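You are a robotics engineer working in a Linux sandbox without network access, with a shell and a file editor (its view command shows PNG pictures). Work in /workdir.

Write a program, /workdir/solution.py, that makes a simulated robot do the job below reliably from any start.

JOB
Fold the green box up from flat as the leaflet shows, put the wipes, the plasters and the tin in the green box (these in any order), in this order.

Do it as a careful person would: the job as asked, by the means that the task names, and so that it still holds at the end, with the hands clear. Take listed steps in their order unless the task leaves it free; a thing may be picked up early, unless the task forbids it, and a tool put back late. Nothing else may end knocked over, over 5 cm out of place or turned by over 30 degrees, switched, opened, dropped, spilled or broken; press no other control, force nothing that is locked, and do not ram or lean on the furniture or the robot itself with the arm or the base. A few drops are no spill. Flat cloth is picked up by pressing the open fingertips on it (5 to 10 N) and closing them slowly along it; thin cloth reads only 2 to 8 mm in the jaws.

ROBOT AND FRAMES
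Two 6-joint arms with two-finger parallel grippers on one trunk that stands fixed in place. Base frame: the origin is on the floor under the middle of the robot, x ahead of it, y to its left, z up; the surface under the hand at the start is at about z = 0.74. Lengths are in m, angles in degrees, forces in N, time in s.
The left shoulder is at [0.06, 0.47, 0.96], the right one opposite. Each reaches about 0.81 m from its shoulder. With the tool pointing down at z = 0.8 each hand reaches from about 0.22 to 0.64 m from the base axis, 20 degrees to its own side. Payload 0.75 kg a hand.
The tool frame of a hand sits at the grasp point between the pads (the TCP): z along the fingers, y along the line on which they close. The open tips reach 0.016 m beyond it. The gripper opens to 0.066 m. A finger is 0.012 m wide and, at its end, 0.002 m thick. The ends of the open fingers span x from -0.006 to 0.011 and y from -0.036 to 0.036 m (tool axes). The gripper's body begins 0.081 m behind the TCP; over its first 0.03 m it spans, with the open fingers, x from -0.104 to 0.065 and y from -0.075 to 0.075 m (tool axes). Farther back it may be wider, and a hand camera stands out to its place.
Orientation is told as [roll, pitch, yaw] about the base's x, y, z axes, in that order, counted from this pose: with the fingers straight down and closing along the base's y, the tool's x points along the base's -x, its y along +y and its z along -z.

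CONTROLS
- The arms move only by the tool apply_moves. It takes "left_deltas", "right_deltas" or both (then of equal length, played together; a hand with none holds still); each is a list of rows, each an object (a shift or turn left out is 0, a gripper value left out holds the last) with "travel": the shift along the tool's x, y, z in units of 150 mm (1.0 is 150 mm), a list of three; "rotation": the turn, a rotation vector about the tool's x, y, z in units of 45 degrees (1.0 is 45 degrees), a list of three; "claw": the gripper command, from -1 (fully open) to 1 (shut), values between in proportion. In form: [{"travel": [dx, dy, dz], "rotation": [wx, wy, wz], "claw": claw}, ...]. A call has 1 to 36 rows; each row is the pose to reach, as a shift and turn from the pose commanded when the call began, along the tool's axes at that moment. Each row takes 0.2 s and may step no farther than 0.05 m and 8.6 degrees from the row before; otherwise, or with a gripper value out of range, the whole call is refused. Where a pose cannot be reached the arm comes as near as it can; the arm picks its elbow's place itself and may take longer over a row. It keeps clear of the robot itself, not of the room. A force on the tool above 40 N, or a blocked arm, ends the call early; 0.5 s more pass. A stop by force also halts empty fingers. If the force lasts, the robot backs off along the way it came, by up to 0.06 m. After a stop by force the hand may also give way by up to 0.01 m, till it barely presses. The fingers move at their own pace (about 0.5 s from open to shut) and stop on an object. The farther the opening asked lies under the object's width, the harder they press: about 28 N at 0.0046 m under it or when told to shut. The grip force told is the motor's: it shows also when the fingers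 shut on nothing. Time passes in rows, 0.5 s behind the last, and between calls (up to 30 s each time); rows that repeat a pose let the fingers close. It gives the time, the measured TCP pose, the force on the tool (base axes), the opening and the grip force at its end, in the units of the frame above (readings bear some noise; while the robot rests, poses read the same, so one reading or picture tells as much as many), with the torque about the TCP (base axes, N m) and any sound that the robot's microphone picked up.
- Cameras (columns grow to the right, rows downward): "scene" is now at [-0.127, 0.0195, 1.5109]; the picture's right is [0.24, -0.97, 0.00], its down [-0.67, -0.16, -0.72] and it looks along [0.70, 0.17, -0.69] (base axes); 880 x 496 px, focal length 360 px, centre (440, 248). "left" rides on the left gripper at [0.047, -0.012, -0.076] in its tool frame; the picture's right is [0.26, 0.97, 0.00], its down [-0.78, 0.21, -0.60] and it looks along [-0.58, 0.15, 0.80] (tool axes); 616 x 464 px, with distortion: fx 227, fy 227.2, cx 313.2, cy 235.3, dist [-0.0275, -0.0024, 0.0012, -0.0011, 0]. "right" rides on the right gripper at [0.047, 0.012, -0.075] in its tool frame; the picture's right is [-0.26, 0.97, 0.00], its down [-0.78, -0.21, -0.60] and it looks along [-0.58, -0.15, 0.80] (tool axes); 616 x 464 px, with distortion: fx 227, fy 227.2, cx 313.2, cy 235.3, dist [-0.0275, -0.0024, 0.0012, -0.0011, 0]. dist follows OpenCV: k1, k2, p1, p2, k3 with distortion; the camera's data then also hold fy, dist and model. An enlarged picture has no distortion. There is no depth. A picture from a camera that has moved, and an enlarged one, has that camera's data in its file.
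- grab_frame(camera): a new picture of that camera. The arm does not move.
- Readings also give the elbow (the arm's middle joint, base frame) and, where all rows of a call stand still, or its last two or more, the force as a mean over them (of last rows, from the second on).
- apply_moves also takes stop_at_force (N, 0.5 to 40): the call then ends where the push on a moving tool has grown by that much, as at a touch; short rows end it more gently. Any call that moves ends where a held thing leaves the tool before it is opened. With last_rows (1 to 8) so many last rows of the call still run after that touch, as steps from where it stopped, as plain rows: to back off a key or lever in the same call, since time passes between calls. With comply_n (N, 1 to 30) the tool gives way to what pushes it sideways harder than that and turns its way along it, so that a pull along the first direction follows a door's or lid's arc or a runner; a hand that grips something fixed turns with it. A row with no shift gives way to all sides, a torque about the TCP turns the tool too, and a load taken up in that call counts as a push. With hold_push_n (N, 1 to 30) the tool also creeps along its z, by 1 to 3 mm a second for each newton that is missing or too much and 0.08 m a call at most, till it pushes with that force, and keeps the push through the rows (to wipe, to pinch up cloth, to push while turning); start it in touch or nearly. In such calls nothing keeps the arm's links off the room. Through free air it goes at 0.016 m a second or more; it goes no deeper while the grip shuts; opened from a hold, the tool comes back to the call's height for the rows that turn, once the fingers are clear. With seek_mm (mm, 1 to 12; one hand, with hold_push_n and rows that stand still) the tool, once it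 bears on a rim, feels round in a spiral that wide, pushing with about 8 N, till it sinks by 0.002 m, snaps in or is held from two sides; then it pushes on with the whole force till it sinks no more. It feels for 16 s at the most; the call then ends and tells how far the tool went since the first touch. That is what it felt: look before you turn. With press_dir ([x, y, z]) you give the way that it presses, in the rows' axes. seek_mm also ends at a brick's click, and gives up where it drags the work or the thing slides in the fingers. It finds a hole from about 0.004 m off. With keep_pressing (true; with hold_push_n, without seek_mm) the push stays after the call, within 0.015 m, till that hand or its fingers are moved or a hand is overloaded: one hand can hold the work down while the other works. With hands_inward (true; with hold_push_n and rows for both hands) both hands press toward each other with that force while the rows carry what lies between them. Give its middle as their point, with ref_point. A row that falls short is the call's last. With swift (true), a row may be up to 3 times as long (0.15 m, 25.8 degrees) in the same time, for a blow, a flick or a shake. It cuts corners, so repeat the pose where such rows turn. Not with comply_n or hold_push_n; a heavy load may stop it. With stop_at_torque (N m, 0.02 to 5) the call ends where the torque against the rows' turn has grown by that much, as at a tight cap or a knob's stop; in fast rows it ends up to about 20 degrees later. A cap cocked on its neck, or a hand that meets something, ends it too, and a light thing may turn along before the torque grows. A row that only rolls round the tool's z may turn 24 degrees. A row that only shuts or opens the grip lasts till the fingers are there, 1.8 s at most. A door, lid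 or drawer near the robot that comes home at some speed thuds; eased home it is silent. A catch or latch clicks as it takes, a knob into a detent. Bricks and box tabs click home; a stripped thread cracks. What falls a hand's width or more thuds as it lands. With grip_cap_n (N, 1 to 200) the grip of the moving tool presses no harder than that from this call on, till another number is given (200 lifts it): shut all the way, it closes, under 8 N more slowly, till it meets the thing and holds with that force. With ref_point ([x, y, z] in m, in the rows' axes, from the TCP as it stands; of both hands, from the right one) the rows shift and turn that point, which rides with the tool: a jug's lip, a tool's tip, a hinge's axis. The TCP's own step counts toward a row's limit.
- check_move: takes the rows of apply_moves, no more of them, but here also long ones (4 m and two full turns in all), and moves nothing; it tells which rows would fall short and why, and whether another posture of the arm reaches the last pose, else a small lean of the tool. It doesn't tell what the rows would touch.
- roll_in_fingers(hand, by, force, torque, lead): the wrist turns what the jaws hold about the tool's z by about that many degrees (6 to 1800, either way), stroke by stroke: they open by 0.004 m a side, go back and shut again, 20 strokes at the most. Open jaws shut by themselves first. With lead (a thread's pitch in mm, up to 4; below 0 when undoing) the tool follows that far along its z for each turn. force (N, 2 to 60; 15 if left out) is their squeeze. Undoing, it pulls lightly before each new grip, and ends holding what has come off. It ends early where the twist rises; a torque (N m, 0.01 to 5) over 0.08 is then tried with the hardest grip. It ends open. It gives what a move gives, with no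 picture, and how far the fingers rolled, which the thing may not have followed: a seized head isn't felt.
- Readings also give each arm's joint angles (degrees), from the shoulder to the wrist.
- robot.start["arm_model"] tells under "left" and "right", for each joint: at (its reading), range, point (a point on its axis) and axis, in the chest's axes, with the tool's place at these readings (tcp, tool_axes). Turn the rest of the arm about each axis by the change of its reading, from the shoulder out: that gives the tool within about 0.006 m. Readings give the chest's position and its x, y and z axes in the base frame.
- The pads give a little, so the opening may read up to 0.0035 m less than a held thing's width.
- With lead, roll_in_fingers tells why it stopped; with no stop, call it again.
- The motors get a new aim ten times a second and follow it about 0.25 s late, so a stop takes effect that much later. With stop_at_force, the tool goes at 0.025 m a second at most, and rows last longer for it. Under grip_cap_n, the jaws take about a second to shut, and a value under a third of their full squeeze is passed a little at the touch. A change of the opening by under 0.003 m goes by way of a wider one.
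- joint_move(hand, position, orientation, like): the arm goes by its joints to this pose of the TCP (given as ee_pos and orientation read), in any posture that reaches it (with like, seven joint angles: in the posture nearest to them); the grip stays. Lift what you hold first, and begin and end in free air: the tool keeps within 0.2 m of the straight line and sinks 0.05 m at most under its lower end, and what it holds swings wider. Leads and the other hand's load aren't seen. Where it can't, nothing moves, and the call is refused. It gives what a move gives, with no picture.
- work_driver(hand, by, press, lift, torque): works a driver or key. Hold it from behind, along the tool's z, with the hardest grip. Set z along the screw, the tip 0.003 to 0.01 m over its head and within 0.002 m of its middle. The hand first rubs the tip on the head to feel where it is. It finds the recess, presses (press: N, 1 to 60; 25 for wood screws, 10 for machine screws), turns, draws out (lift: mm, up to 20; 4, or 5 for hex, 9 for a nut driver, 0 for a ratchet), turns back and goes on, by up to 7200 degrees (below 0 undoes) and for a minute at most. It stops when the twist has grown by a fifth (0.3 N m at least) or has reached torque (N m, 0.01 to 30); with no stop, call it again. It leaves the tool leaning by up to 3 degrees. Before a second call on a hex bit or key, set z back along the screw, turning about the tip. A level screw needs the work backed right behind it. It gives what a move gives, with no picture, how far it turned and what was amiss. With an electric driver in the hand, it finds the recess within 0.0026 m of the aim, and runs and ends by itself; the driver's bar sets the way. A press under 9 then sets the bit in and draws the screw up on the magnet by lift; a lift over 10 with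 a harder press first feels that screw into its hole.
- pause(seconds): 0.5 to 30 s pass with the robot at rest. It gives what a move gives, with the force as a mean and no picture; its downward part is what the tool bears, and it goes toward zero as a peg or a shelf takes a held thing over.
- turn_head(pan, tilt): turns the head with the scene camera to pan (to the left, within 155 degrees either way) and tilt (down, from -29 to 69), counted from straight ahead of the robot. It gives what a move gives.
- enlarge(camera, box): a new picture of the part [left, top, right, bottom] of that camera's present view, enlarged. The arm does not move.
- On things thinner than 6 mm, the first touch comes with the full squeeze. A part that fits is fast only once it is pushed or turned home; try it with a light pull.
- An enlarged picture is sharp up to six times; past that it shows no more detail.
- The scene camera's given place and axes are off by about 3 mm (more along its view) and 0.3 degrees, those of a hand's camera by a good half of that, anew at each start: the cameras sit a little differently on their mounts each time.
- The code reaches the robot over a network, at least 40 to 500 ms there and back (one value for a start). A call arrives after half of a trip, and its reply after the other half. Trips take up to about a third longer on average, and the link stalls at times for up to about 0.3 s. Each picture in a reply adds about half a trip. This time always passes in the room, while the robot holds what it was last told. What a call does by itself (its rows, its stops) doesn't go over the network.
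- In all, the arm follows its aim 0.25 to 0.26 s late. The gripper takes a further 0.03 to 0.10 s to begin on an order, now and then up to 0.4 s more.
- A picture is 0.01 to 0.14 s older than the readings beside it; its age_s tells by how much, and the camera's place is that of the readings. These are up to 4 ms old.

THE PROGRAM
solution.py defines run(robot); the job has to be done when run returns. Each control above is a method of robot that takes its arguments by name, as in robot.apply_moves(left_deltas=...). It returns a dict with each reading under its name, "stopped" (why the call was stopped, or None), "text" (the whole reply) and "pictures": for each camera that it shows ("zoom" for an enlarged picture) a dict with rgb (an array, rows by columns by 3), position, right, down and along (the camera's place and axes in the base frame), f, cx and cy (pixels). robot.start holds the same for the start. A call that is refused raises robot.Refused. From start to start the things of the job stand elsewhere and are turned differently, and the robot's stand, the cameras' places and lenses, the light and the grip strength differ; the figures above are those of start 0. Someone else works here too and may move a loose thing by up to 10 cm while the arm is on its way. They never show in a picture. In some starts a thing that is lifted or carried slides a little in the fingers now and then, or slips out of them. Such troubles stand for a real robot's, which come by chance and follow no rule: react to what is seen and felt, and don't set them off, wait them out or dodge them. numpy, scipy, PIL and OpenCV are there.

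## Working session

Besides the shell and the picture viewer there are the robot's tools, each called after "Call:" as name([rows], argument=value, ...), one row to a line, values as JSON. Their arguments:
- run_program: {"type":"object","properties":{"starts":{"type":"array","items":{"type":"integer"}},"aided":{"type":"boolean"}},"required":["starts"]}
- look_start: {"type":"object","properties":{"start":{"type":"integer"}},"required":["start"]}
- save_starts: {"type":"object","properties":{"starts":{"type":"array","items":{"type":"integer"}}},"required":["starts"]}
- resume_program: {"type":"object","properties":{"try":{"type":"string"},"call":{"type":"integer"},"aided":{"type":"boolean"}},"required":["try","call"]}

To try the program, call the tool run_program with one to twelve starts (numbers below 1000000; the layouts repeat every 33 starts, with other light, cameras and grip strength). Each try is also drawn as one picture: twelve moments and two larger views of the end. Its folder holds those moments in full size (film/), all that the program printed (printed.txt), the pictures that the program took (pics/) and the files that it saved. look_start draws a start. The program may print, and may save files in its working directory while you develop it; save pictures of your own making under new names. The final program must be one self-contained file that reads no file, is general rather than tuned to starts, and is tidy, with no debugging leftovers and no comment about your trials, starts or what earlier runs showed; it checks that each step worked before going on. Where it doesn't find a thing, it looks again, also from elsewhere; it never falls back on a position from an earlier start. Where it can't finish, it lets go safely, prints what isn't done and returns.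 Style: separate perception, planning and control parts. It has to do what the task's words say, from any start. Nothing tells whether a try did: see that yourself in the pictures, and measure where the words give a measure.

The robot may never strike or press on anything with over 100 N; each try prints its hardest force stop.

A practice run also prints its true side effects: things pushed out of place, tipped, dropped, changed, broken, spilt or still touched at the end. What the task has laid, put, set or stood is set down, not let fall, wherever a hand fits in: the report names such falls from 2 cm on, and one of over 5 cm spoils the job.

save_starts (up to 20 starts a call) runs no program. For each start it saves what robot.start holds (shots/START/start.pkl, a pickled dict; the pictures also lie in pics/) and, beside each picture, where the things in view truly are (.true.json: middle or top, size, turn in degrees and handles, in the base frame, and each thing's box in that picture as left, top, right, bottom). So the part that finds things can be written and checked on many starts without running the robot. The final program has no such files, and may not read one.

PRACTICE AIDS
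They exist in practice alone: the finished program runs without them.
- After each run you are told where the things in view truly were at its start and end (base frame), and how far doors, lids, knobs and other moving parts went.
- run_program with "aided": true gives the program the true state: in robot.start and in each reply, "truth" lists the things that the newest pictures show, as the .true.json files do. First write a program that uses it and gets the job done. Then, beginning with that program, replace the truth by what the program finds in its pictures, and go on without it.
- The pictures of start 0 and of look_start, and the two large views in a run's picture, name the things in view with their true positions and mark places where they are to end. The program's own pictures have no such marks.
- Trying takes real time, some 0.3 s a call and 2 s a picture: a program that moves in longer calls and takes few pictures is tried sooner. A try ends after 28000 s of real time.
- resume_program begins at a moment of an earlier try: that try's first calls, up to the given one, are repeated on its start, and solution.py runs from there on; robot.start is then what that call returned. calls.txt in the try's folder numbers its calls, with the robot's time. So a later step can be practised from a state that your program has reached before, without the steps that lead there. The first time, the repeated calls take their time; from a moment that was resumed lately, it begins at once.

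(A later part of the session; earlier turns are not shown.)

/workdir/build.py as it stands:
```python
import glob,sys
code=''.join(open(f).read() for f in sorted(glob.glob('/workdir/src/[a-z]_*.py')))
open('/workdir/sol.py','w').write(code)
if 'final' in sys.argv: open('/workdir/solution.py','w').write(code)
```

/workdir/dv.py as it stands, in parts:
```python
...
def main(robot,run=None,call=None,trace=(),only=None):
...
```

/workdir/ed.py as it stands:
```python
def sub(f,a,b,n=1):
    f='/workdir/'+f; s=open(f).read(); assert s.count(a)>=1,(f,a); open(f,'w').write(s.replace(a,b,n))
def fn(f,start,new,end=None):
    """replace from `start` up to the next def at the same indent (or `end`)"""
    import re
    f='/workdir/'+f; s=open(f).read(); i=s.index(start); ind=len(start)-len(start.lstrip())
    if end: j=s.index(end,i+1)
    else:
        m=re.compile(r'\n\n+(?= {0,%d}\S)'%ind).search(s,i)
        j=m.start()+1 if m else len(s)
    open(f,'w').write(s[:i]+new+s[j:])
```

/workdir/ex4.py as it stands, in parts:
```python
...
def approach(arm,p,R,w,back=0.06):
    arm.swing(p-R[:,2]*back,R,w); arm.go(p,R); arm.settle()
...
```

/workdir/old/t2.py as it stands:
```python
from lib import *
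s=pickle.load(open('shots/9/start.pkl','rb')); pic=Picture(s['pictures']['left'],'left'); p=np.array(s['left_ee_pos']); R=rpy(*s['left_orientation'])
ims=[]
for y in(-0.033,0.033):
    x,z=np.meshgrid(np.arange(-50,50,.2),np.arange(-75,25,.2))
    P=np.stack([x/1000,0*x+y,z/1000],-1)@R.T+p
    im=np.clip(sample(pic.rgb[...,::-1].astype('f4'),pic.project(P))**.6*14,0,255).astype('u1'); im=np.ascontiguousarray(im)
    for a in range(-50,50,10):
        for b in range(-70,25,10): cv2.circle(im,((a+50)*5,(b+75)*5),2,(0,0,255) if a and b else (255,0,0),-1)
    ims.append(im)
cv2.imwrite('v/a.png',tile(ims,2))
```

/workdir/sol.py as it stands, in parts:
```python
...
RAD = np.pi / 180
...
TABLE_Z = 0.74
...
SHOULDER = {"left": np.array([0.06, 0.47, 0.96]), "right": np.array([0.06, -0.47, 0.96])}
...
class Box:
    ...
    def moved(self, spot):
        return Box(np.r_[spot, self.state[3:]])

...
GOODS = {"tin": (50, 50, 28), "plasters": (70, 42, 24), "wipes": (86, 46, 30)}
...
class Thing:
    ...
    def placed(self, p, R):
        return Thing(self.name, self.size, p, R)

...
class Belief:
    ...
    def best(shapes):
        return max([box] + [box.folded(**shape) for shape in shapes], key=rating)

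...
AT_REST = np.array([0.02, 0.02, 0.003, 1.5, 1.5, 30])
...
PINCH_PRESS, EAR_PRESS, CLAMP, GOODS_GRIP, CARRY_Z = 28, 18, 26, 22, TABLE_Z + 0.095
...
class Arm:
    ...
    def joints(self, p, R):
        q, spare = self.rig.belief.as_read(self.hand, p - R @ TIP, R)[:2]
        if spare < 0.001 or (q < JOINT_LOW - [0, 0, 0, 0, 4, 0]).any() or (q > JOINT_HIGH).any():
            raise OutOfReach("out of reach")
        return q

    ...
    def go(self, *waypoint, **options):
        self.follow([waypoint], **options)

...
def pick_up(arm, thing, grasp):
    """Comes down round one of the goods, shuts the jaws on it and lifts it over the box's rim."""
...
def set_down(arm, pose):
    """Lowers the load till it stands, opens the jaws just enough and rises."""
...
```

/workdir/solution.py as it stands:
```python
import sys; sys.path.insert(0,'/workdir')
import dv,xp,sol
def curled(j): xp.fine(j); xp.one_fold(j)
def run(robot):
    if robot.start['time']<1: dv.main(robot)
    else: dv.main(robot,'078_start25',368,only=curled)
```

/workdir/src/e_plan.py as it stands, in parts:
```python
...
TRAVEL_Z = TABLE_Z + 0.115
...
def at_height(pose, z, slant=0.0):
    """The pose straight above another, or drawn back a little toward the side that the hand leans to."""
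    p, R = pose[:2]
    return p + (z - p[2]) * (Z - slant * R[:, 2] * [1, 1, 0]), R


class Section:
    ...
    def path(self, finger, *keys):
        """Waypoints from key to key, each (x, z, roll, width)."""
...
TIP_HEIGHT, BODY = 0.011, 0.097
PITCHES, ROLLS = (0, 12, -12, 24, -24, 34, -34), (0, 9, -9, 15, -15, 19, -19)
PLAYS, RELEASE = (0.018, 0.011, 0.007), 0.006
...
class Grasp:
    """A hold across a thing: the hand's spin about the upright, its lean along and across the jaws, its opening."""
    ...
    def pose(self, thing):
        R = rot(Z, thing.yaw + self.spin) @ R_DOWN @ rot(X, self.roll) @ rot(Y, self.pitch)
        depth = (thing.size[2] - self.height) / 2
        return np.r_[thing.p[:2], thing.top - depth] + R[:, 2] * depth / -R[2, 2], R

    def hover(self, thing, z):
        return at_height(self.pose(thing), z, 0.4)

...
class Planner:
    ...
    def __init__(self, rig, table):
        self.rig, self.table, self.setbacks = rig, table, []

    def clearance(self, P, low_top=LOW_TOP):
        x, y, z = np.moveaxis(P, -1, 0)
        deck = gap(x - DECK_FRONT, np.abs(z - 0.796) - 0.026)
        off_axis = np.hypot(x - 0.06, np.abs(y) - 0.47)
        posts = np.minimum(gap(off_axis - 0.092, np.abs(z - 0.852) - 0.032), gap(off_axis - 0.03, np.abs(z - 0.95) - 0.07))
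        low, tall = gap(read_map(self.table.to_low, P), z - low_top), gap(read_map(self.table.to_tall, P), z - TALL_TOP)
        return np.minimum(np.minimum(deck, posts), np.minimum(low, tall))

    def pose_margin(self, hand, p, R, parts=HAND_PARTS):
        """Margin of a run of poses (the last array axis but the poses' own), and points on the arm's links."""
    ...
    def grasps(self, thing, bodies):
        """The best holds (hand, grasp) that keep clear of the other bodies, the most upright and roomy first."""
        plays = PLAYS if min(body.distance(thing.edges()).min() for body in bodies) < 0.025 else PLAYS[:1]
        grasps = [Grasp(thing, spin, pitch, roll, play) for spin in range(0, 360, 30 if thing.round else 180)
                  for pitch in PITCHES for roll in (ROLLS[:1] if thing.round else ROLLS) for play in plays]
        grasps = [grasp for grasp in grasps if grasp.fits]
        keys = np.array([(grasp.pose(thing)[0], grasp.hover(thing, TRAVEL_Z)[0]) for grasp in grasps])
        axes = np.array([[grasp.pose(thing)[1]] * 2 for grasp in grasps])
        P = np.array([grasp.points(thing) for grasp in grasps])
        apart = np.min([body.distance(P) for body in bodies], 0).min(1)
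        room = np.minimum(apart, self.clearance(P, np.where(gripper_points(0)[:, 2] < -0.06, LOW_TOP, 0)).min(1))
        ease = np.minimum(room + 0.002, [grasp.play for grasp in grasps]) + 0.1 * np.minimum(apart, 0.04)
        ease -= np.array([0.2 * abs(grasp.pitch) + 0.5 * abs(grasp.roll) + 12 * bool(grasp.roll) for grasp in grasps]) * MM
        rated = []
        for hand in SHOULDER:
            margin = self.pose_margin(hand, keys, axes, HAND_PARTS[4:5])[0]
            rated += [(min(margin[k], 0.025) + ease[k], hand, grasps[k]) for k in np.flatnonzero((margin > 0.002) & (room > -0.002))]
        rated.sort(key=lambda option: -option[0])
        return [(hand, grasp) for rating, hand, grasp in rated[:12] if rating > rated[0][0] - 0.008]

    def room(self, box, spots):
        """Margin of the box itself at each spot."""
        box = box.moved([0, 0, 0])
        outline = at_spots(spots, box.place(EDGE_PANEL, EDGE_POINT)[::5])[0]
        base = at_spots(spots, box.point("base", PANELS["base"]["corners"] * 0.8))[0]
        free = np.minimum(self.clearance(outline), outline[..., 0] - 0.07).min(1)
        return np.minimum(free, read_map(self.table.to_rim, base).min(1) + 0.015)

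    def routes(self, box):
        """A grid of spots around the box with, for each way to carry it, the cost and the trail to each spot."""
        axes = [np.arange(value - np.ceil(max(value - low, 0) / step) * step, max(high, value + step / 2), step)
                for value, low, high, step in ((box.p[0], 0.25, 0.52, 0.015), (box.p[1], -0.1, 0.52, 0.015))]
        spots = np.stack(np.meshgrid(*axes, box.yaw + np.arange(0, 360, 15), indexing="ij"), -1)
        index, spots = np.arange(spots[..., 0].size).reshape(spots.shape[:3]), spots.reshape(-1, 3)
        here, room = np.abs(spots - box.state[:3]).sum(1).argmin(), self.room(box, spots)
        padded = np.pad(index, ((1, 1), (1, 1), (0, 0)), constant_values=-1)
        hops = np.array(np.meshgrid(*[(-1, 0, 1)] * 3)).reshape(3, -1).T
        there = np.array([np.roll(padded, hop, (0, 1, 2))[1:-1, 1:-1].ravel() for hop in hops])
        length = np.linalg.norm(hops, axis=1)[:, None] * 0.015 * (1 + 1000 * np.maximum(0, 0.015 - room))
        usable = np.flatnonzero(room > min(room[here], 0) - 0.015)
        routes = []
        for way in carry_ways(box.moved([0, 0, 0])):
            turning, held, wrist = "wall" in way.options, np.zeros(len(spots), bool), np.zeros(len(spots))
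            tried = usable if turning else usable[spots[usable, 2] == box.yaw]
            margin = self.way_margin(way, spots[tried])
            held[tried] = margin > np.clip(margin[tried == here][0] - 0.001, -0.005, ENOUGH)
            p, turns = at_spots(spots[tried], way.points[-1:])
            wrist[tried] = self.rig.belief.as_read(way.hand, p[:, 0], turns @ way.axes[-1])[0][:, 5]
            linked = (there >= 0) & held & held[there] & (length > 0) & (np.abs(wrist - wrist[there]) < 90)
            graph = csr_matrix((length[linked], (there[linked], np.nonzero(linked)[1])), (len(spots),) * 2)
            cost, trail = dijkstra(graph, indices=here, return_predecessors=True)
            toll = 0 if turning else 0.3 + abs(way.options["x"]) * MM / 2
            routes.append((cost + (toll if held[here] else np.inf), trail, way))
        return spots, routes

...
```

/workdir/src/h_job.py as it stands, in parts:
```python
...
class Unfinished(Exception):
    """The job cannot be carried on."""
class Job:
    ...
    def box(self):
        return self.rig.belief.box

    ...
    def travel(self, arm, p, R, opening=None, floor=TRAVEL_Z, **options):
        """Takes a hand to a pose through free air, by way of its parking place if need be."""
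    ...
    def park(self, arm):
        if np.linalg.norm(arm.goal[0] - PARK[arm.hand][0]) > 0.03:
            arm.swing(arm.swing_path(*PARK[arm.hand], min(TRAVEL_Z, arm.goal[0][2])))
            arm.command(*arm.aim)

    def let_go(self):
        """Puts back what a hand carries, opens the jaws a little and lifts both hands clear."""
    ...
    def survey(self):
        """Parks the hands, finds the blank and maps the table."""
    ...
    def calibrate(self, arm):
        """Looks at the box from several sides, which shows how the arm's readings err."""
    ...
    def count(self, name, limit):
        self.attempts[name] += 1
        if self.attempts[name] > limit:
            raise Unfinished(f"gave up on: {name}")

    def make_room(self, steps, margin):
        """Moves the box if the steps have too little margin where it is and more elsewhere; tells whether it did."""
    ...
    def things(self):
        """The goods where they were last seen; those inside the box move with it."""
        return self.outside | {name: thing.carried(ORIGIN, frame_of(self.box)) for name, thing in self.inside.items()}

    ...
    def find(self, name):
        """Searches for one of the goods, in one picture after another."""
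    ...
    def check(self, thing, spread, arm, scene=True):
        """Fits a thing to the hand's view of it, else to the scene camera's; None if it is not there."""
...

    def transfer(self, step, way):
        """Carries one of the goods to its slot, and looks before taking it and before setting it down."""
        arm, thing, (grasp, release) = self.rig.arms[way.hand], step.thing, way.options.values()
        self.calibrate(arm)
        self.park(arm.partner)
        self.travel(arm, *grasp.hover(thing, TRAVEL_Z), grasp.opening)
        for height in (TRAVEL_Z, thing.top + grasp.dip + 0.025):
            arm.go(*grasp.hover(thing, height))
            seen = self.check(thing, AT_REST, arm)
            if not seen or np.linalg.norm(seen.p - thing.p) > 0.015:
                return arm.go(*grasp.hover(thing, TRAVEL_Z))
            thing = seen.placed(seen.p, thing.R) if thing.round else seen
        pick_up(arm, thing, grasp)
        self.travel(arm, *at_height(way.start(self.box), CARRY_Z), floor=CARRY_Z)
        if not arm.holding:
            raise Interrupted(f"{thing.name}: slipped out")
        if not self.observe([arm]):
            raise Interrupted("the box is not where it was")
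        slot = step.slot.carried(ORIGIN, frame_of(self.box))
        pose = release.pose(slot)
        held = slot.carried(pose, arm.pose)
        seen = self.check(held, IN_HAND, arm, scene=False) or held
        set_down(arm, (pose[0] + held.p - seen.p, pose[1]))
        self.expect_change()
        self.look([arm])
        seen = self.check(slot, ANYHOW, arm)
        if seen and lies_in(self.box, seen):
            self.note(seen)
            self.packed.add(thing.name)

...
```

```bash
cd /workdir; cat > e1.py <<'E'
from ed import *
sub('src/e_plan.py','(0, 12, -12, 24, -24, 34, -34), (0, 9','(0, 12, -12, 24, -24, 34, -34, 42, -42), (0, 9')
sub('src/e_plan.py','min(room[here], 0) - 0.015)','min(room[here], 0) - 0.005)')
E
python3 e1.py; python3 build.py
(python3 t2.py $(seq 0 16) > v/p1.txt &); python3 t2.py $(seq 17 32) > v/p2.txt; sleep 15; cat v/p1.txt v/p2.txt | cut -c1-330
```

```text
0 5s >0(0.36,0.45,-45 m32) >F(0.36,0.38,30 m26) >B(0.29,0.34,-75 m40) >B(0.29,0.30,-75 m21) tiL >B(0.35,0.32,-240 m34) tiR >F(0.30,0.22,-285 m33) tuR14 >F(0.32,0.21,-105 m42) tuL14 t:l s270 p12 r0 m33/22 (58,-12) p:l s0 p-12 r0 m63/22 (4,15) w:l s0 p-12 r0 m62/22 (-48,0)
1 5s >0(0.35,0.36,-53 m26) >F(0.37,0.25,22 m30) >B(0.31,0.31,-53 m34) >B(0.26,0.21,-83 m22) tiL >B(0.37,0.21,-278 m24) tiR >F(0.31,0.16,-278 m40) tuR9 >B(0.31,0.16,-98 m40) tuL9 t:l s150 p12 r0 m29/22 (58,-12) p:l s180 p12 r0 m25/22 (4,15) w:l s0 p-24 r0 m37/22 (-48,0)
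2 6s >0(0.36,0.35,-63 m24) >F(0.37,0.23,72 m26) >B(0.42,0.20,72 m27) tiL >B(0.37,0.10,72 m36) tiR tuR9 >F(0.36,0.10,-93 m42) tuL9 >F(0.33,0.07,-63 m41) t:r s90 p0 r0 m32/22 (58,-12) p:r s0 p12 r0 m41/22 (4,15) w:l s180 p-34 r0 m34/22 (-48,0)
3 5s >0(0.41,0.30,-67 m28) >F(0.40,0.22,-97 m35) tiL >F(0.44,0.22,-112 m42) tiR >F(0.38,0.12,-127 m41) tuL9 >F(0.35,0.12,-262 m42) tuR9 t:l s0 p-34 r0 m34/22 (58,-12) p:l s0 p-34 r0 m32/22 (4,15) w:r s0 p24 r0 m41/22 (-48,0)
4 5s >0(0.39,0.28,-75 m24) >F(0.36,0.17,-105 m29) tiL >F(0.41,0.23,-105 m38) tiR >B(0.33,0.16,-90 m40) tuL9 >F(0.35,0.08,45 m40) tuR9 t:r s90 p-34 r0 m39/22 (58,-12) p:l s180 p24 r0 m19/16 (4,15) w:r s0 p0 r0 m79/22 (-48,0)
5 8s >0(0.38,0.25,-82 m22) >F(0.35,0.22,-112 m40) >F(0.32,0.11,-157 m25) tiL >F(0.37,0.16,-277 m30) tiR >F(0.31,0.11,-277 m47) tuR9 >F(0.35,0.13,-142 m43) tuL9 >F(0.31,0.11,-187 m43) t:l s0 p-34 r0 m40/22 (58,-12) p:l s0 p-24 r0 m25/22 (4,15) w:r s0 p24 r0 m50/22 (-48,0)
6 7s >-65(0.44,0.12,-92 m23) >F(0.50,0.24,-47 m30) >B(0.51,0.16,118 m36) >B(0.48,0.17,58 m41) tiL >B(0.42,0.10,73 m42) tiR tuR9 >B(0.42,0.08,-77 m47) tuL9 >F(0.39,0.04,-62 m47) t:r s90 p0 r0 m80/22 (58,-12) p:r s0 p12 r0 m65/22 (4,15) w:r s0 p24 r0 m40/22 (-48,0)
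7 9s >F(0.41,0.28,-5 m26) >B(0.51,0.15,55 m24) tiL tiR >B(0.48,0.12,70 m41) tuR14 >B(0.42,0.10,-80 m41) tuL9 >F(0.36,0.04,-65 m46) t:r s90 p0 r0 m76/22 (58,-12) p:r s0 p12 r0 m49/22 (4,15) w:r s0 p24 r0 m39/22 (-48,0)
8 8s >0(0.41,0.29,-63 m30) >F(0.41,0.21,-108 m25) tiL tiR >F(0.35,0.18,-93 m45) tuL9 >F(0.35,0.14,42 m40) tuR9 >F(0.33,0.14,12 m41) t:l s0 p-34 r0 m36/22 (58,-12) p:l s0 p-24 r0 m23/22 (4,15) w:r s0 p24 r0 m54/22 (-48,0)
9 7s >F(0.38,0.13,-105 m31) tiL >F(0.47,0.18,-120 m37) tiR >F(0.37,0.09,-135 m40) tuL9 >F(0.37,0.09,-270 m50) tuR9 >F(0.35,0.04,-270 m40) t:r s90 p-34 r0 m42/22 (58,-12) p:r s180 p12 r0 m31/22 (4,15) w:r s0 p0 r0 m81/22 (-48,0)
10 9s >-65(0.42,0.16,-125 m31) >0(0.36,0.14,-125 m31) >F(0.39,0.16,-80 m29) >B(0.50,0.16,55 m42) tiL tiR >B(0.48,0.11,70 m41) tuR14 >B(0.42,0.13,235 m50) tuL9 >F(0.36,0.04,295 m41) t:r s90 p0 r0 m62/22 (58,-12) p:r s0 p12 r0 m37/22 (4,15) w:r s0 p24 r0 m26/22 (-48,0)
11 5s >0(0.40,0.29,-65 m28) >B(0.30,0.24,-80 m36) tiL >B(0.43,0.26,-110 m40) tiR >F(0.36,0.18,-95 m40) tuL14 >F(0.36,0.12,40 m42) tuR9 t:l s0 p-34 r0 m27/22 (58,-12) p:l s180 p24 r0 m30/19 (4,15) w:l s0 p-24 r0 m32/15 (-48,0)
12 8s >0(0.40,0.30,-68 m27) tiL >F(0.45,0.31,-98 m41) tiR >F(0.36,0.19,-113 m45) tuL14 >F(0.36,0.18,52 m48) tuR9 >F(0.36,0.18,67 m48) t:l s0 p-24 r0 m24/22 (58,-12) p:l s0 p-24 r0 m28/22 (4,15) w:l s0 p-34 r0 m39/22 (-48,0)
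13 8s >0(0.39,0.25,-13 m23) >F(0.35,0.28,-58 m27) tiL >F(0.41,0.24,-103 m35) tiR >B(0.33,0.16,-88 m44) tuL9 >F(0.33,0.10,62 m41) tuR9 >F(0.33,0.06,92 m42) t:r s270 p24 r0 m27/22 (58,-12) p:r s180 p12 r0 m33/22 (4,15) w:r s0 p0 r0 m78/22 (-48,0)
14 10s >0(0.38,0.20,-57 m39) >F(0.35,0.18,-132 m33) >F(0.38,0.15,-102 m43) tiL >F(0.45,0.18,-117 m36) tiR >F(0.36,0.09,-87 m47) tuL9 >F(0.35,0.08,48 m41) tuR9 >B(0.33,0.02,-12 m40) t:r s270 p0 r0 m78/22 (58,-12) p:r s0 p0 r0 m24/22 (4,15) w:r s0 p0 r19 m9/22 (-48,0)
15 7s >0(0.47,0.25,-83 m30) >F(0.41,0.22,-158 m24) >B(0.49,0.16,-308 m35) tiL tiR >B(0.46,0.13,-293 m45) tuR14 >B(0.43,0.10,-443 m42) tuL9 >F(0.41,0.03,-428 m42) t:r s90 p0 r0 m45/22 (58,-12) p:r s0 p24 r0 m71/22 (4,15) w:r s0 p24 r0 m51/22 (-48,0)
17 4s >0(0.36,0.36,-59 m35) >F(0.39,0.35,46 m42) tiL >F(0.30,0.21,76 m37) tiR tuR14 >F(0.35,0.17,226 m40) tuL9 t:l s150 p12 r0 m33/22 (58,-12) p:l s0 p-12 r0 m42/22 (4,15) w:l s0 p-12 r0 m38/22 (-48,0)
18 9s >0(0.37,0.24,-81 m23) >F(0.37,0.20,-111 m39) tiL >F(0.43,0.26,-111 m41) tiR >F(0.36,0.18,-96 m42) tuL14 >F(0.34,0.15,54 m41) tuR9 >F(0.33,0.14,9 m43) t:l s0 p-24 r0 m26/22 (58,-12) p:l s0 p-24 r0 m29/22 (4,15) w:r s0 p24 r0 m55/22 (-48,0)
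19 7s >0(0.39,0.17,-80 m27) >F(0.33,0.21,-65 m46) tiL >B(0.39,0.15,-275 m42) tiR >F(0.36,0.12,-260 m41) tuR9 >F(0.36,0.05,-125 m41) tuL9 >F(0.33,0.03,-80 m41) t:r s90 p-24 r0 m21/22 (58,-12) p:r s180 p-12 r0 m23/22 (4,15) w:r s180 p-24 r0 m72/22 (-48,0)
20 8s >0(0.39,0.32,-8 m26) >F(0.42,0.26,82 m23) tiL tiR >F(0.34,0.20,82 m41) tuR14 >F(0.34,0.15,232 m44) tuL9 >F(0.31,0.14,157 m42) t:l s150 p34 r0 m27/22 (58,-12) p:l s0 p-34 r0 m40/22 (4,15) w:r s180 p-34 r0 m47/22 (-48,0)
21 8s >0(0.39,0.23,-77 m29) >B(0.30,0.23,-77 m34) tiL >B(0.43,0.23,-107 m41) tiR >F(0.37,0.16,-92 m43) tuL9 >F(0.36,0.11,43 m45) tuR9 >F(0.34,0.11,13 m42) t:l s180 p42 r0 m26/22 (58,-12) p:l s0 p-34 r0 m19/22 (4,15) w:r s0 p24 r0 m45/22 (-48,0)
22 7s >0(0.37,0.32,-31 m33) >F(0.36,0.20,119 m23) >B(0.37,0.11,44 m42) >B(0.46,0.15,59 m27) tiL >B(0.37,0.06,74 m29) tiR tuR9 >F(0.36,0.11,224 m41) tuL9 >F(0.33,0.10,179 m40) t:l s0 p-42 r0 m29/22 (58,-12) p:l s0 p-42 r0 m30/22 (4,15) w:r s0 p24 r0 m37/22 (-48,0)
23 7s >0(0.40,0.22,-71 m30) >B(0.31,0.21,-71 m22) tiL >B(0.38,0.13,79 m49) tiR >F(0.35,0.10,94 m47) tuR9 >F(0.35,0.04,229 m41) tuL9 >F(0.37,0.03,184 m40) t:r s90 p-24 r0 m31/22 (58,-12) p:r s180 p0 r0 m35/22 (4,15) w:r s0 p-24 r0 m72/22 (-48,0)
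24 7s >0(0.39,0.21,-72 m27) >B(0.29,0.19,-102 m43) >B(0.36,0.11,-102 m30) tiL >B(0.41,0.13,-267 m33) tiR >B(0.36,0.05,-312 m42) tuR9 >B(0.33,0.05,-447 m44) tuL9 t:r s90 p-24 r0 m22/22 (58,-12) p:r s180 p12 r0 m22/22 (4,15) >F(0.33,0.04,-432 m44) w:r s180 p-24 r0 m71/22 (-48,0)
25 5s >F(0.43,0.27,-98 m25) tiR tiL >F(0.35,0.19,-113 m45) tuL14 >F(0.35,0.16,-263 m42) tuR9 t:l s180 p42 r0 m23/22 (58,-12) p:l s0 p-42 r0 m30/22 (4,15) w:l s0 p-34 r0 m16/22 (-48,0)
26 8s >0(0.36,0.28,-33 m26) >F(0.41,0.14,-108 m34) tiL >F(0.42,0.23,-108 m39) tiR >B(0.33,0.16,-93 m44) tuL9 >F(0.33,0.11,57 m41) tuR9 >F(0.32,0.05,102 m44) t:r s90 p-34 r0 m40/22 (58,-12) p:r s180 p0 r0 m24/22 (4,15) w:r s0 p0 r0 m80/22 (-48,0)
27 4s >0(0.36,0.36,-29 m23) >F(0.40,0.27,76 m22) tiL >F(0.28,0.21,91 m34) tiR tuR14 >F(0.31,0.20,256 m45) tuL9 t:l s150 p24 r0 m27/22 (58,-12) p:l s0 p-24 r0 m42/22 (4,15) w:l s0 p-24 r0 m36/22 (-48,0)
28 8s >0(0.40,0.21,-64 m24) >B(0.28,0.21,-79 m26) tiL >B(0.40,0.18,86 m40) tiR >F(0.35,0.15,101 m40) tuR9 >F(0.35,0.07,236 m40) tuL9 >F(0.34,0.03,281 m40) t:r s90 p-24 r0 m17/22 (58,-12) p:r s180 p12 r0 m23/22 (4,15) w:r s180 p-24 r0 m65/22 (-48,0)
29 6s >B(0.33,0.13,-156 m29) tiL >F(0.39,0.18,-276 m40) tiR >F(0.35,0.16,-261 m43) tuR9 >F(0.35,0.12,-126 m42) tuL9 t:r s270 p-12 r0 m77/22 (58,-12) p:l s180 p-42 r0 m21/17 (4,15) >F(0.35,0.12,-111 m45) w:l s180 p-34 r0 m28/22 (-48,0)
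30 8s >0(0.37,0.23,-39 m27) >F(0.37,0.11,-99 m36) tiL >F(0.37,0.12,-279 m41) tiR >F(0.36,0.12,-264 m46) tuR9 >F(0.36,0.06,-129 m42) tuL9 >F(0.36,0.05,-69 m40) t:r s90 p-24 r0 m20/22 (58,-12) p:r s0 p-24 r0 m28/22 (4,15) w:r s0 p24 r0 m62/22 (-48,0)
31 4s >0(0.35,0.41,-59 m22) >F(0.35,0.44,136 m24) >F(0.33,0.39,61 m23) tiL >F(0.26,0.23,91 m25) tiR tuR14 >F(0.33,0.21,241 m34) tuL14 t:l s90 p0 r0 m47/22 (58,-12) p:l s0 p0 r0 m45/22 (4,15) w:l s0 p0 r0 m36/22 (-48,0)
32 8s >0(0.36,0.27,-26 m22) >F(0.36,0.09,-131 m32) tiL >F(0.37,0.15,-281 m40) tiR >F(0.34,0.12,-281 m41) tuR9 >F(0.34,0.12,-131 m42) tuL9 >F(0.33,0.11,-191 m40) t:l s0 p-34 r0 m37/22 (58,-12) p:l s0 p-34 r0 m35/22 (4,15) w:r s0 p24 r0 m45/22 (-48,0)
```

```bash
cd /workdir; tail -1 v/p1.txt | cut -c1-300; cat > e1.py <<'E'
from ed import *
sub('src/h_job.py','''            raise Unfinished(f"gave up on: {name}")
''','''            raise Unfinished(f"gave up on: {name}")
        print(f"{self.rig.readings['time']:4.0f} s  {name}")
''')
E
python3 e1.py; python3 build.py final; python3 -c "import solution"
```

```text
16 8s >0(0.36,0.37,-21 m24) >F(0.34,0.29,129 m23) >B(0.28,0.22,279 m33) tiL >B(0.39,0.20,84 m33) tiR >F(0.33,0.16,84 m46) tuR9 >F(0.34,0.14,234 m45) tuL9 >F(0.34,0.14,249 m54) t:l s330 p-24 r0 m37/22 (58,-12) p:l s0 p-24 r0 m41/22 (4,15) w:l s0 p-24 r0 m26/22 (-48,0)
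```

Call:
run_program(starts=[1000,1015])

```text
start 1000: the program ran to its end; ended at 1791 s after 1048 calls; force stops 1, the hardest at 43 N; side effects: none; picture: runs/092_start1000/film.png
truly, at the start (base frame, m): green box middle [0.378, -0.051, 0.741], turned -125.0 degrees; wipes middle [0.214, -0.338, 0.762], turned -89.0 degrees; green box inside top [0.381, -0.053, 0.743], turned -125.0 degrees; plasters middle [0.294, -0.331, 0.759], turned -86.0 degrees; tin middle [0.374, -0.325, 0.761], turned -85.0 degrees; green box front wall middle [0.304, 0.002, 0.741], turned to 0.0 degrees (shut 90.0, open 0.0); green box right front ear middle [0.235, -0.099, 0.741], turned to 0.0 degrees (shut 90.0, open 0.0); green box left front ear middle [0.376, 0.101, 0.741], turned to 0.0 degrees (shut 90.0, open 0.0); green box right outer wall middle [0.304, -0.155, 0.741], turned to 0.0 degrees (shut 90.0, open 0.0); green box right wall top middle [0.286, -0.181, 0.741], turned to 0.0 degrees (shut 90.0, open 0.0); green box left outer wall middle [0.452, 0.053, 0.741], turned to 0.0 degrees (shut 90.0, open 0.0); green box back wall middle [0.452, -0.103, 0.741], turned to 0.0 degrees (shut 90.0, open 0.0); green box right inner wall middle [0.267, -0.207, 0.741], turned to 0.0 degrees (shut 90.0, open 0.0); green box left wall top middle [0.471, 0.08, 0.741], turned to 0.0 degrees (shut 90.0, open 0.0); green box right back ear middle [0.38, -0.202, 0.741], turned to 0.0 degrees (shut 90.0, open 0.0); green box left inner wall middle [0.489, 0.106, 0.741], turned to 0.0 degrees (shut 90.0, open 0.0)
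truly, at the end (base frame, m): green box middle [0.335, 0.004, 0.741], turned -151.0 degrees; wipes middle [0.214, -0.338, 0.762], turned -89.0 degrees; green box inside top [0.337, 0.001, 0.743], turned -151.0 degrees; plasters middle [0.33, 0.018, 0.755], turned -61.0 degrees; tin middle [0.393, 0.026, 0.757], turned 122.0 degrees; small bamboo board middle [0.299, -0.331, 0.743], turned -85.0 degrees; orange t-shirt middle [0.537, -0.331, 0.792], its own corners (two of the hem, then the upper outer ends) [[0.646, -0.306, 0.795], [0.644, -0.381, 0.79], [0.566, -0.399, 0.791], [0.567, -0.267, 0.793]], the middle of its top edge [0.648, -0.328, 0.791], 28% lying open; teal-banded bottle middle [0.215, 0.74, 0.785], turned 0.0 degrees; black-banded bottle middle [0.145, 0.715, 0.785], turned 0.0 degrees; folded blue t-shirt middle [0.545, -0.342, 0.771], turned -89.0 degrees; folded blue t-shirt middle [0.555, -0.338, 0.75], turned -91.0 degrees; red-banded bottle middle [0.145, 0.79, 0.785], turned 0.0 degrees
truly, parts that move: green box front wall turns from 90 (shut) to 0 (open) degrees: 0 at the start, 0 to 140.1 on the way, 88.8 at the end; green box right front ear turns from 90 (shut) to 0 (open) degrees: 0 at the start, -6.4 to 148.9 on the way, 89.5 at the end; green box left front ear turns from 90 (shut) to 0 (open) degrees: 0 at the start, -6.4 to 150 on the way, 89.5 at the end; green box right outer wall turns from 90 (shut) to 0 (open) degrees: 0 at the start, 0 to 94.3 on the way, 89.6 at the end; green box right wall top turns from 90 (shut) to 0 (open) degrees: 0 at the start, -0.1 to 100 on the way, 81 at the end; green box left outer wall turns from 90 (shut) to 0 (open) degrees: 0 at the start, 0 to 94.6 on the way, 89.6 at the end; green box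 back wall turns from 90 (shut) to 0 (open) degrees: 0 at the start, 0 to 134.3 on the way, 88.6 at the end; green box right inner wall turns from 90 (shut) to 0 (open) degrees: 0 at the start, 0 to 108.7 on the way, 98.2 at the end
   5 s  calibrating the left arm
 149 s  pinch F
 191 s  pinch F
 222 s  pinch F
 254 s  pinch F
Interrupted (pinch F): stopped in row 6 (left hand): the force on the tool passed its limit at 43 N (the readings are from after the stop); the commanded pose is now the measured one
 302 s  raise F
 408 s  bend F
 472 s  pinch B
 502 s  pinch B
 534 s  pinch B
 563 s  bend B
 590 s  ear RF
 616 s  ear LB
 643 s  ear LF
 696 s  ear RB
 742 s  tip L
 799 s  tip R
 849 s  tuck L
 849 s  calibrating the right arm
Interrupted (tuck L): out of reach
 946 s  tuck L
1102 s  tip R
1129 s  tuck R
1234 s  packing the tin
1262 s  packing the tin
1314 s  packing the plasters
1355 s  packing the wipes
Interrupted (pack the wipes): a pose was not reached
1386 s  packing the wipes
Interrupted (pack the wipes): a pose was not reached
1428 s  packing the wipes
Interrupted (pack the wipes): a pose was not reached
1470 s  packing the wipes
Interrupted (pack the wipes): a pose was not reached
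1512 s  packing the wipes
Interrupted (pack the wipes): a pose was not reached
1554 s  packing the wipes
Interrupted (pack the wipes): a pose was not reached
1598 s  packing the wipes
Interrupted (pack the wipes): a pose was not reached
1640 s  packing the wipes
Interrupted (pack the wipes): a pose was not reached
1684 s  packing the wipes
Interrupted (pack the wipes): a pose was not reached
1726 s  packing the wipes
Interrupted (pack the wipes): a pose was not reached
Left for now: gave up on: packing the wipes
Left for now: gave up on: packing the wipes
Not done: putting the wipes in

start 1015: the program ran to its end; ended at 1069 s after 684 calls; force stops 4, the hardest at 40 N; side effects: none; picture: runs/092_start1015/film.png
truly, at the start (base frame, m): green box middle [0.339, 0.281, 0.741], turned -53.0 degrees; wipes middle [0.507, -0.059, 0.762], turned -50.0 degrees; green box inside top [0.343, 0.283, 0.743], turned -53.0 degrees; plasters middle [0.565, -0.004, 0.759], turned -46.0 degrees; tin middle [0.622, 0.051, 0.761], turned -46.0 degrees; green box right front ear middle [0.341, 0.129, 0.741], turned to 0.0 degrees (shut 90.0, open 0.0); green box right inner wall middle [0.454, 0.127, 0.741], turned to 0.0 degrees (shut 90.0, open 0.0); small bamboo board middle [0.568, 0.0, 0.743], turned -46.0 degrees; green box right wall top middle [0.435, 0.152, 0.741], turned to 0.0 degrees (shut 90.0, open 0.0); green box right outer wall middle [0.415, 0.178, 0.741], turned to 0.0 degrees (shut 90.0, open 0.0); green box front wall middle [0.267, 0.226, 0.741], turned to 0.0 degrees (shut 90.0, open 0.0); green box back wall middle [0.412, 0.335, 0.741], turned to 0.0 degrees (shut 90.0, open 0.0); green box left outer wall middle [0.263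, 0.383, 0.741], turned to 0.0 degrees (shut 90.0, open 0.0); green box left front ear middle [0.195, 0.326, 0.741], turned to 0.0 degrees (shut 90.0, open 0.0); green box right back ear middle [0.484, 0.236, 0.741], turned to 0.0 degrees (shut 90.0, open 0.0); green box left wall top middle [0.244, 0.409, 0.741], turned to 0.0 degrees (shut 90.0, open 0.0)
truly, at the end (base frame, m): green box middle [0.368, 0.098, 0.742], turned 120.0 degrees; wipes middle [0.391, 0.065, 0.758], turned -152.0 degrees; green box inside top [0.364, 0.096, 0.743], turned 120.0 degrees; plasters middle [0.345, 0.105, 0.755], turned -146.0 degrees; tin middle [0.342, 0.158, 0.757], turned 112.0 degrees; box leaflet middle [0.508, 0.693, 0.873], turned -44.0 degrees; green box right wall top middle [0.321, 0.181, 0.8], turned to 80.2 degrees (shut 90.0, open 0.0); green box right front ear middle [0.352, 0.199, 0.771], turned to 89.5 degrees (shut 90.0, open 0.0); green box right outer wall middle [0.319, 0.184, 0.771], turned to 89.6 degrees (shut 90.0, open 0.0); green box right inner wall middle [0.323, 0.178, 0.772], turned to 99.0 degrees (shut 90.0, open 0.0)
truly, parts that move: green box right front ear turns from 90 (shut) to 0 (open) degrees: 0 at the start, -6.5 to 151.3 on the way, 89.5 at the end; green box right inner wall turns from 90 (shut) to 0 (open) degrees: 0 at the start, 0 to 109.6 on the way, 99 at the end; green box right wall top turns from 90 (shut) to 0 (open) degrees: 0 at the start, -0.1 to 99.1 on the way, 80.2 at the end; green box right outer wall turns from 90 (shut) to 0 (open) degrees: 0 at the start, 0 to 94.2 on the way, 89.6 at the end; green box front wall turns from 90 (shut) to 0 (open) degrees: 0 at the start, 0 to 140.9 on the way, 86 at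 the end; green box back wall turns from 90 (shut) to 0 (open) degrees: 0 at the start, 0 to 140.8 on the way, 89.2 at the end; green box left outer wall turns from 90 (shut) to 0 (open) degrees: 0 at the start, 0 to 94.4 on the way, 89.5 at the end; green box left front ear turns from 90 (shut) to 0 (open) degrees: 0 at the start, -6.5 to 151.7 on the way, 89.5 at the end
   5 s  calibrating the left arm
  22 s  pinch B
  50 s  pinch B
  76 s  pinch B
 101 s  raise B
 118 s  bend B
 160 s  pinch F
 186 s  pinch F
Interrupted (pinch F): stopped in row 2 (left hand): the force on the tool passed its limit at 40 N (the readings are from after the stop); the commanded pose is now the measured one
 226 s  pinch F
 256 s  raise F
 274 s  bend F
 302 s  ear RF
 322 s  ear LB
 343 s  ear LF
 366 s  ear RB
 386 s  tip R
 428 s  tip L
 455 s  tuck L
 455 s  calibrating the right arm
 584 s  tuck R
 664 s  packing the tin
Interrupted (pack the tin): tin: not between the fingers
 707 s  packing the tin
Interrupted (pack the tin): stopped in row 6 (left hand): the force on the tool passed its limit at 40 N (the readings are from after the stop); the commanded pose is now the measured one
 777 s  packing the tin
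Interrupted (pack the tin): stopped in row 5 (left hand): the force on the tool passed its limit at 40 N (the readings are from after the stop); the commanded pose is now the measured one
 845 s  packing the tin
Interrupted (pack the tin): stopped in row 5 (left hand): the force on the tool passed its limit at 40 N (the readings are from after the stop); the commanded pose is now the measured one
 915 s  packing the tin
 936 s  packing the tin
 978 s  packing the plasters
1010 s  packing the wipes
Done: the box is folded and holds all three goods.
```

View /workdir/runs/092_start1000/film.png

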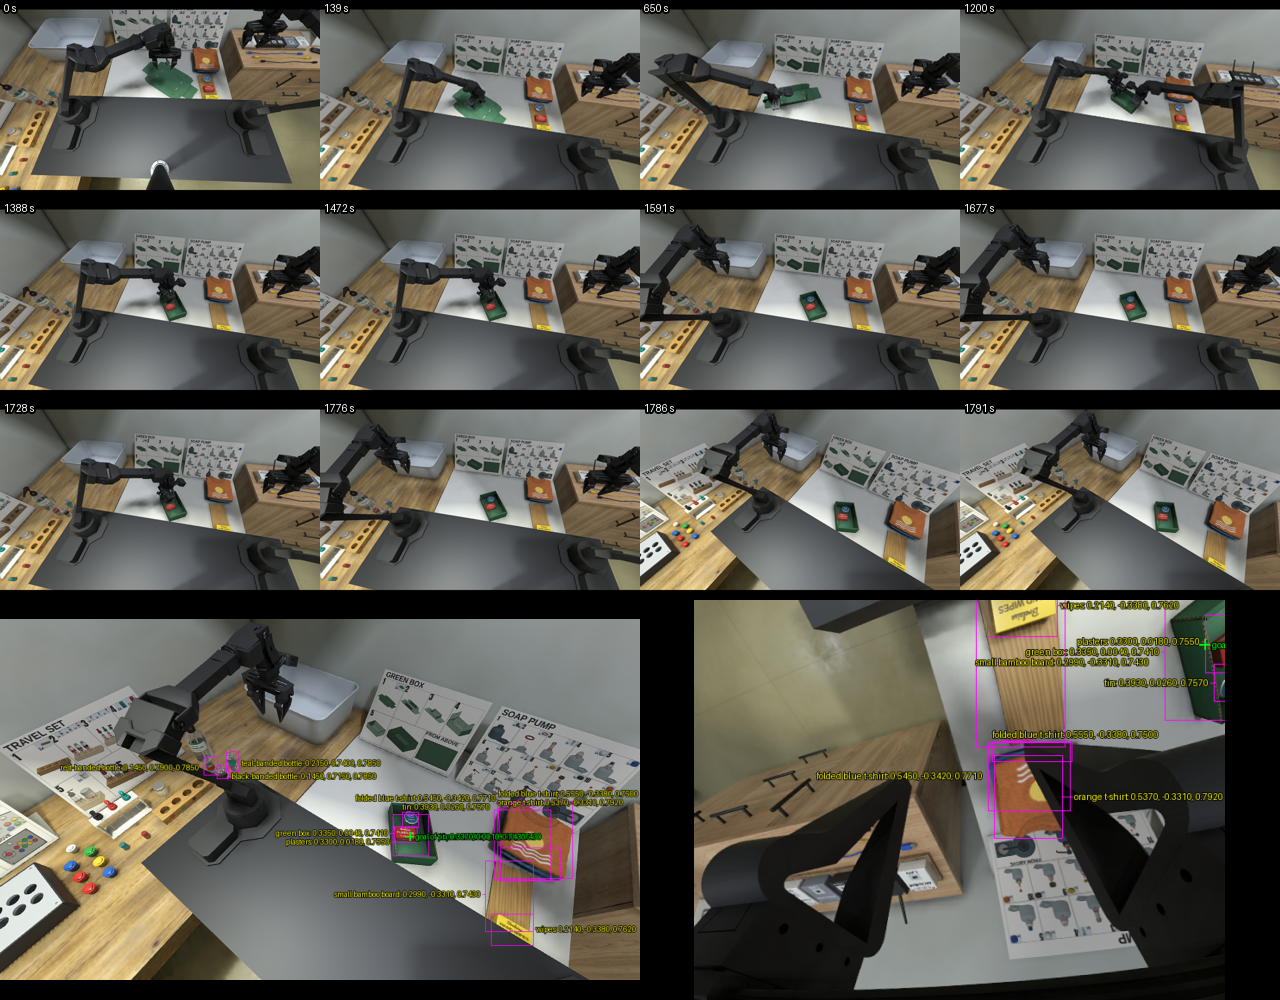

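```bash
cd /workdir; ls runs/092_start1000; grep -n "" runs/092_start1000/calls.txt | sed -n '790,850p' | cut -c1-260
```

```text
calls.txt
film
film.png
pics
printed.txt
solution.py
790:790 1389.1 s enlarge
791:791 1389.9 s enlarge
792:792 1395.8 s apply_moves
793:793 1397.0 s joint_move
794:794 1398.8 s turn_head
795:795 1399.3 s grab_frame
796:796 1400.0 s enlarge
797:797 1400.8 s enlarge
798:798 1405.2 s apply_moves
799:799 1406.3 s apply_moves
800:800 1406.9 s grab_frame
801:801 1408.5 s apply_moves
802:802 1410.3 s apply_moves
803:803 1411.5 s apply_moves
804:804 1412.7 s apply_moves
805:805 1413.9 s apply_moves
806:806 1418.0 s apply_moves
807:807 1419.2 s joint_move
808:808 1420.9 s turn_head
809:809 1421.4 s grab_frame
810:810 1422.2 s enlarge
811:811 1428.0 s apply_moves
812:812 1428.4 s grab_frame
813:813 1429.2 s grab_frame
814:814 1429.9 s enlarge
815:815 1430.6 s enlarge
816:816 1431.4 s enlarge
817:817 1437.3 s apply_moves
818:818 1438.5 s joint_move
819:819 1440.2 s turn_head
820:820 1440.8 s grab_frame
821:821 1441.6 s enlarge
822:822 1442.3 s enlarge
823:823 1446.7 s apply_moves
824:824 1448.0 s apply_moves
825:825 1448.5 s grab_frame
826:826 1450.1 s apply_moves
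827:827 1451.2 s joint_move
828:828 1452.6 s apply_moves
829:829 1453.8 s apply_moves
830:830 1455.0 s apply_moves
831:831 1456.2 s apply_moves
832:832 1460.2 s apply_moves
833:833 1461.4 s joint_move
834:834 1463.2 s turn_head
835:835 1463.6 s grab_frame
836:836 1464.4 s enlarge
837:837 1470.4 s apply_moves
838:838 1470.8 s grab_frame
839:839 1471.6 s grab_frame
840:840 1472.2 s enlarge
841:841 1473.0 s enlarge
842:842 1473.7 s enlarge
843:843 1479.6 s apply_moves
844:844 1480.8 s joint_move
845:845 1482.6 s turn_head
846:846 1483.1 s grab_frame
847:847 1483.8 s enlarge
848:848 1484.6 s enlarge
849:849 1489.0 s apply_moves
850:850 1490.2 s apply_moves
```

```bash
cd /workdir; cat >> xp.py <<'E'

def picks(job):
    """take each of the goods and put it down on a free spot"""
    import sol
    job.survey(); P=job.planner; spy=job.rig.robot
    for name in GOODS: job.find(name)
    for name in GOODS:
      for attempt in range(2):
        try:
            job.find(name); thing=job.things[name]; others=[t for t in job.things.values() if t.name!=name]
            gs=P.grasps(thing,others+[job.box.moved([0.3,1.5,0])])
            if not gs: print('Stop NOGRASP',name); break
            hand,grasp=gs[0]; arm=job.rig.arms[hand]
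            print(spy.calls,'t%.0f pick'%spy.time,name,np.round(thing.p*1000),hand,'spin%d p%d r%d w%.0f'%(grasp.spin,grasp.pitch,grasp.roll,grasp.opening*1000),'q',arm.joints(*grasp.pose(thing)).round(),arm.joints(*grasp.hover(thing,TRAVEL_Z)).round())
            job.calibrate(arm); job.park(arm.partner); spy.trace=True
            thing=job.approach(arm,thing,grasp)
            if not thing: print('  no approach'); continue
            pick_up(arm,thing,grasp); spy.trace=False
            print('  picked',name,'w%.1f'%(arm.width*1000),np.round((np.array(spy.T[name]['centre'])-arm.pose[0])@arm.pose[1]*1000))
            rel=Grasp(thing,0,0); best=None
            for x in np.arange(0.28,0.46,0.03):
                for y in np.arange(-0.2,0.45,0.03):
                    t=thing.placed(np.array([x,y,TABLE_Z+0.003+thing.size[2]/2]),thing.R); p,R=grasp.pose(t)
                    if min(np.linalg.norm(o.p-t.p) for o in others+[thing])>0.14 and P.clearance(t.p)>0.05 and np.linalg.norm(job.box.p-t.p)>0.09:
                        m=min(P.pose_margin(hand,p[None],R[None])[0],0.03)-0.01*np.linalg.norm(t.p-thing.p)
                        if not best or m>best[0]: best=m,t,(p,R)
            job.travel(arm,*at_height(best[2],CARRY_Z),floor=CARRY_Z); set_down(arm,best[2]); job.outside[name]=best[1]; break
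        except Interrupted as e:
            spy.trace=False; print('Interrupted',name,e); job.let_go(); P.missed.append((name,grasp.pose(job.things[name])[1]))
E
cat > e1.py <<'E'
from ed import *
sub('src/h_job.py','''    def transfer(self, step, way):
        """Carries one of the goods to its slot, and looks before taking it and before setting it down."""
        arm, thing, (grasp, release) = self.rig.arms[way.hand], step.thing, way.options.values()
        self.calibrate(arm)
        self.park(arm.partner)
        self.travel(arm, *grasp.hover(thing, TRAVEL_Z), grasp.opening)
        for height in (TRAVEL_Z, thing.top + grasp.dip + 0.025):
            arm.go(*grasp.hover(thing, height))
            seen = self.check(thing, AT_REST, arm)
            if not seen or np.linalg.norm(seen.p - thing.p) > 0.015:
                return arm.go(*grasp.hover(thing, TRAVEL_Z))
            thing = seen.placed(seen.p, thing.R) if thing.round else seen
        pick_up(arm, thing, grasp)
''','''    def approach(self, arm, thing, grasp):
        """Comes down toward one of the goods, looking on the way; returns it as last seen, or None if it has moved."""
        self.travel(arm, *grasp.hover(thing, TRAVEL_Z), grasp.opening)
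        for height in (TRAVEL_Z, thing.top + grasp.dip + 0.025):
            arm.go(*grasp.hover(thing, height))
            seen = self.check(thing, AT_REST, arm)
            if not seen or np.linalg.norm(seen.p - thing.p) > 0.015:
                return arm.go(*grasp.hover(thing, TRAVEL_Z))
            thing = seen.placed(seen.p, thing.R) if thing.round else seen
        return thing

    def transfer(self, step, way):
        """Carries one of the goods to its slot, and looks before taking it and before setting it down."""
        arm, (grasp, release) = self.rig.arms[way.hand], way.options.values()
        self.calibrate(arm)
        self.park(arm.partner)
        try:
            if not (thing := self.approach(arm, step.thing, grasp)):
                return
            pick_up(arm, thing, grasp)
        except Interrupted:
            self.planner.missed.append((step.thing.name, grasp.pose(step.thing)[1]))
            raise
''')
sub('src/e_plan.py','self.rig, self.table, self.setbacks = rig, table, []','self.rig, self.table, self.setbacks, self.missed = rig, table, [], []')
sub('src/e_plan.py','''        rated = []
        for hand in SHOULDER:''','''        for missed in (R for name, R in self.missed if name == thing.name):
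            ease -= 0.02 * (np.einsum("nij,ij->n", axes[:, 0], missed) > 1 + 2 * np.cos(15 * RAD))
        rated = []
        for hand in SHOULDER:''')
E
python3 e1.py; python3 build.py; cat > solution.py <<'E'
import sys; sys.path.insert(0,'/workdir')
import dv,xp,sol
def run(robot): dv.main(robot,only=xp.picks)
E
head -5 xp.py; python3 -c "import solution"
```

```text
"""pinch experiments"""
from dv import *
def fingers(arm,sec):
    p,R=arm.pose; s=np.sign(R[:,1]@sec.outward); d=R[:,1]*s*arm.width/2
    return 'in(%.1f,%.1f) out(%.1f,%.1f)'%(*sec.measure(p-d),*sec.measure(p+d))
```

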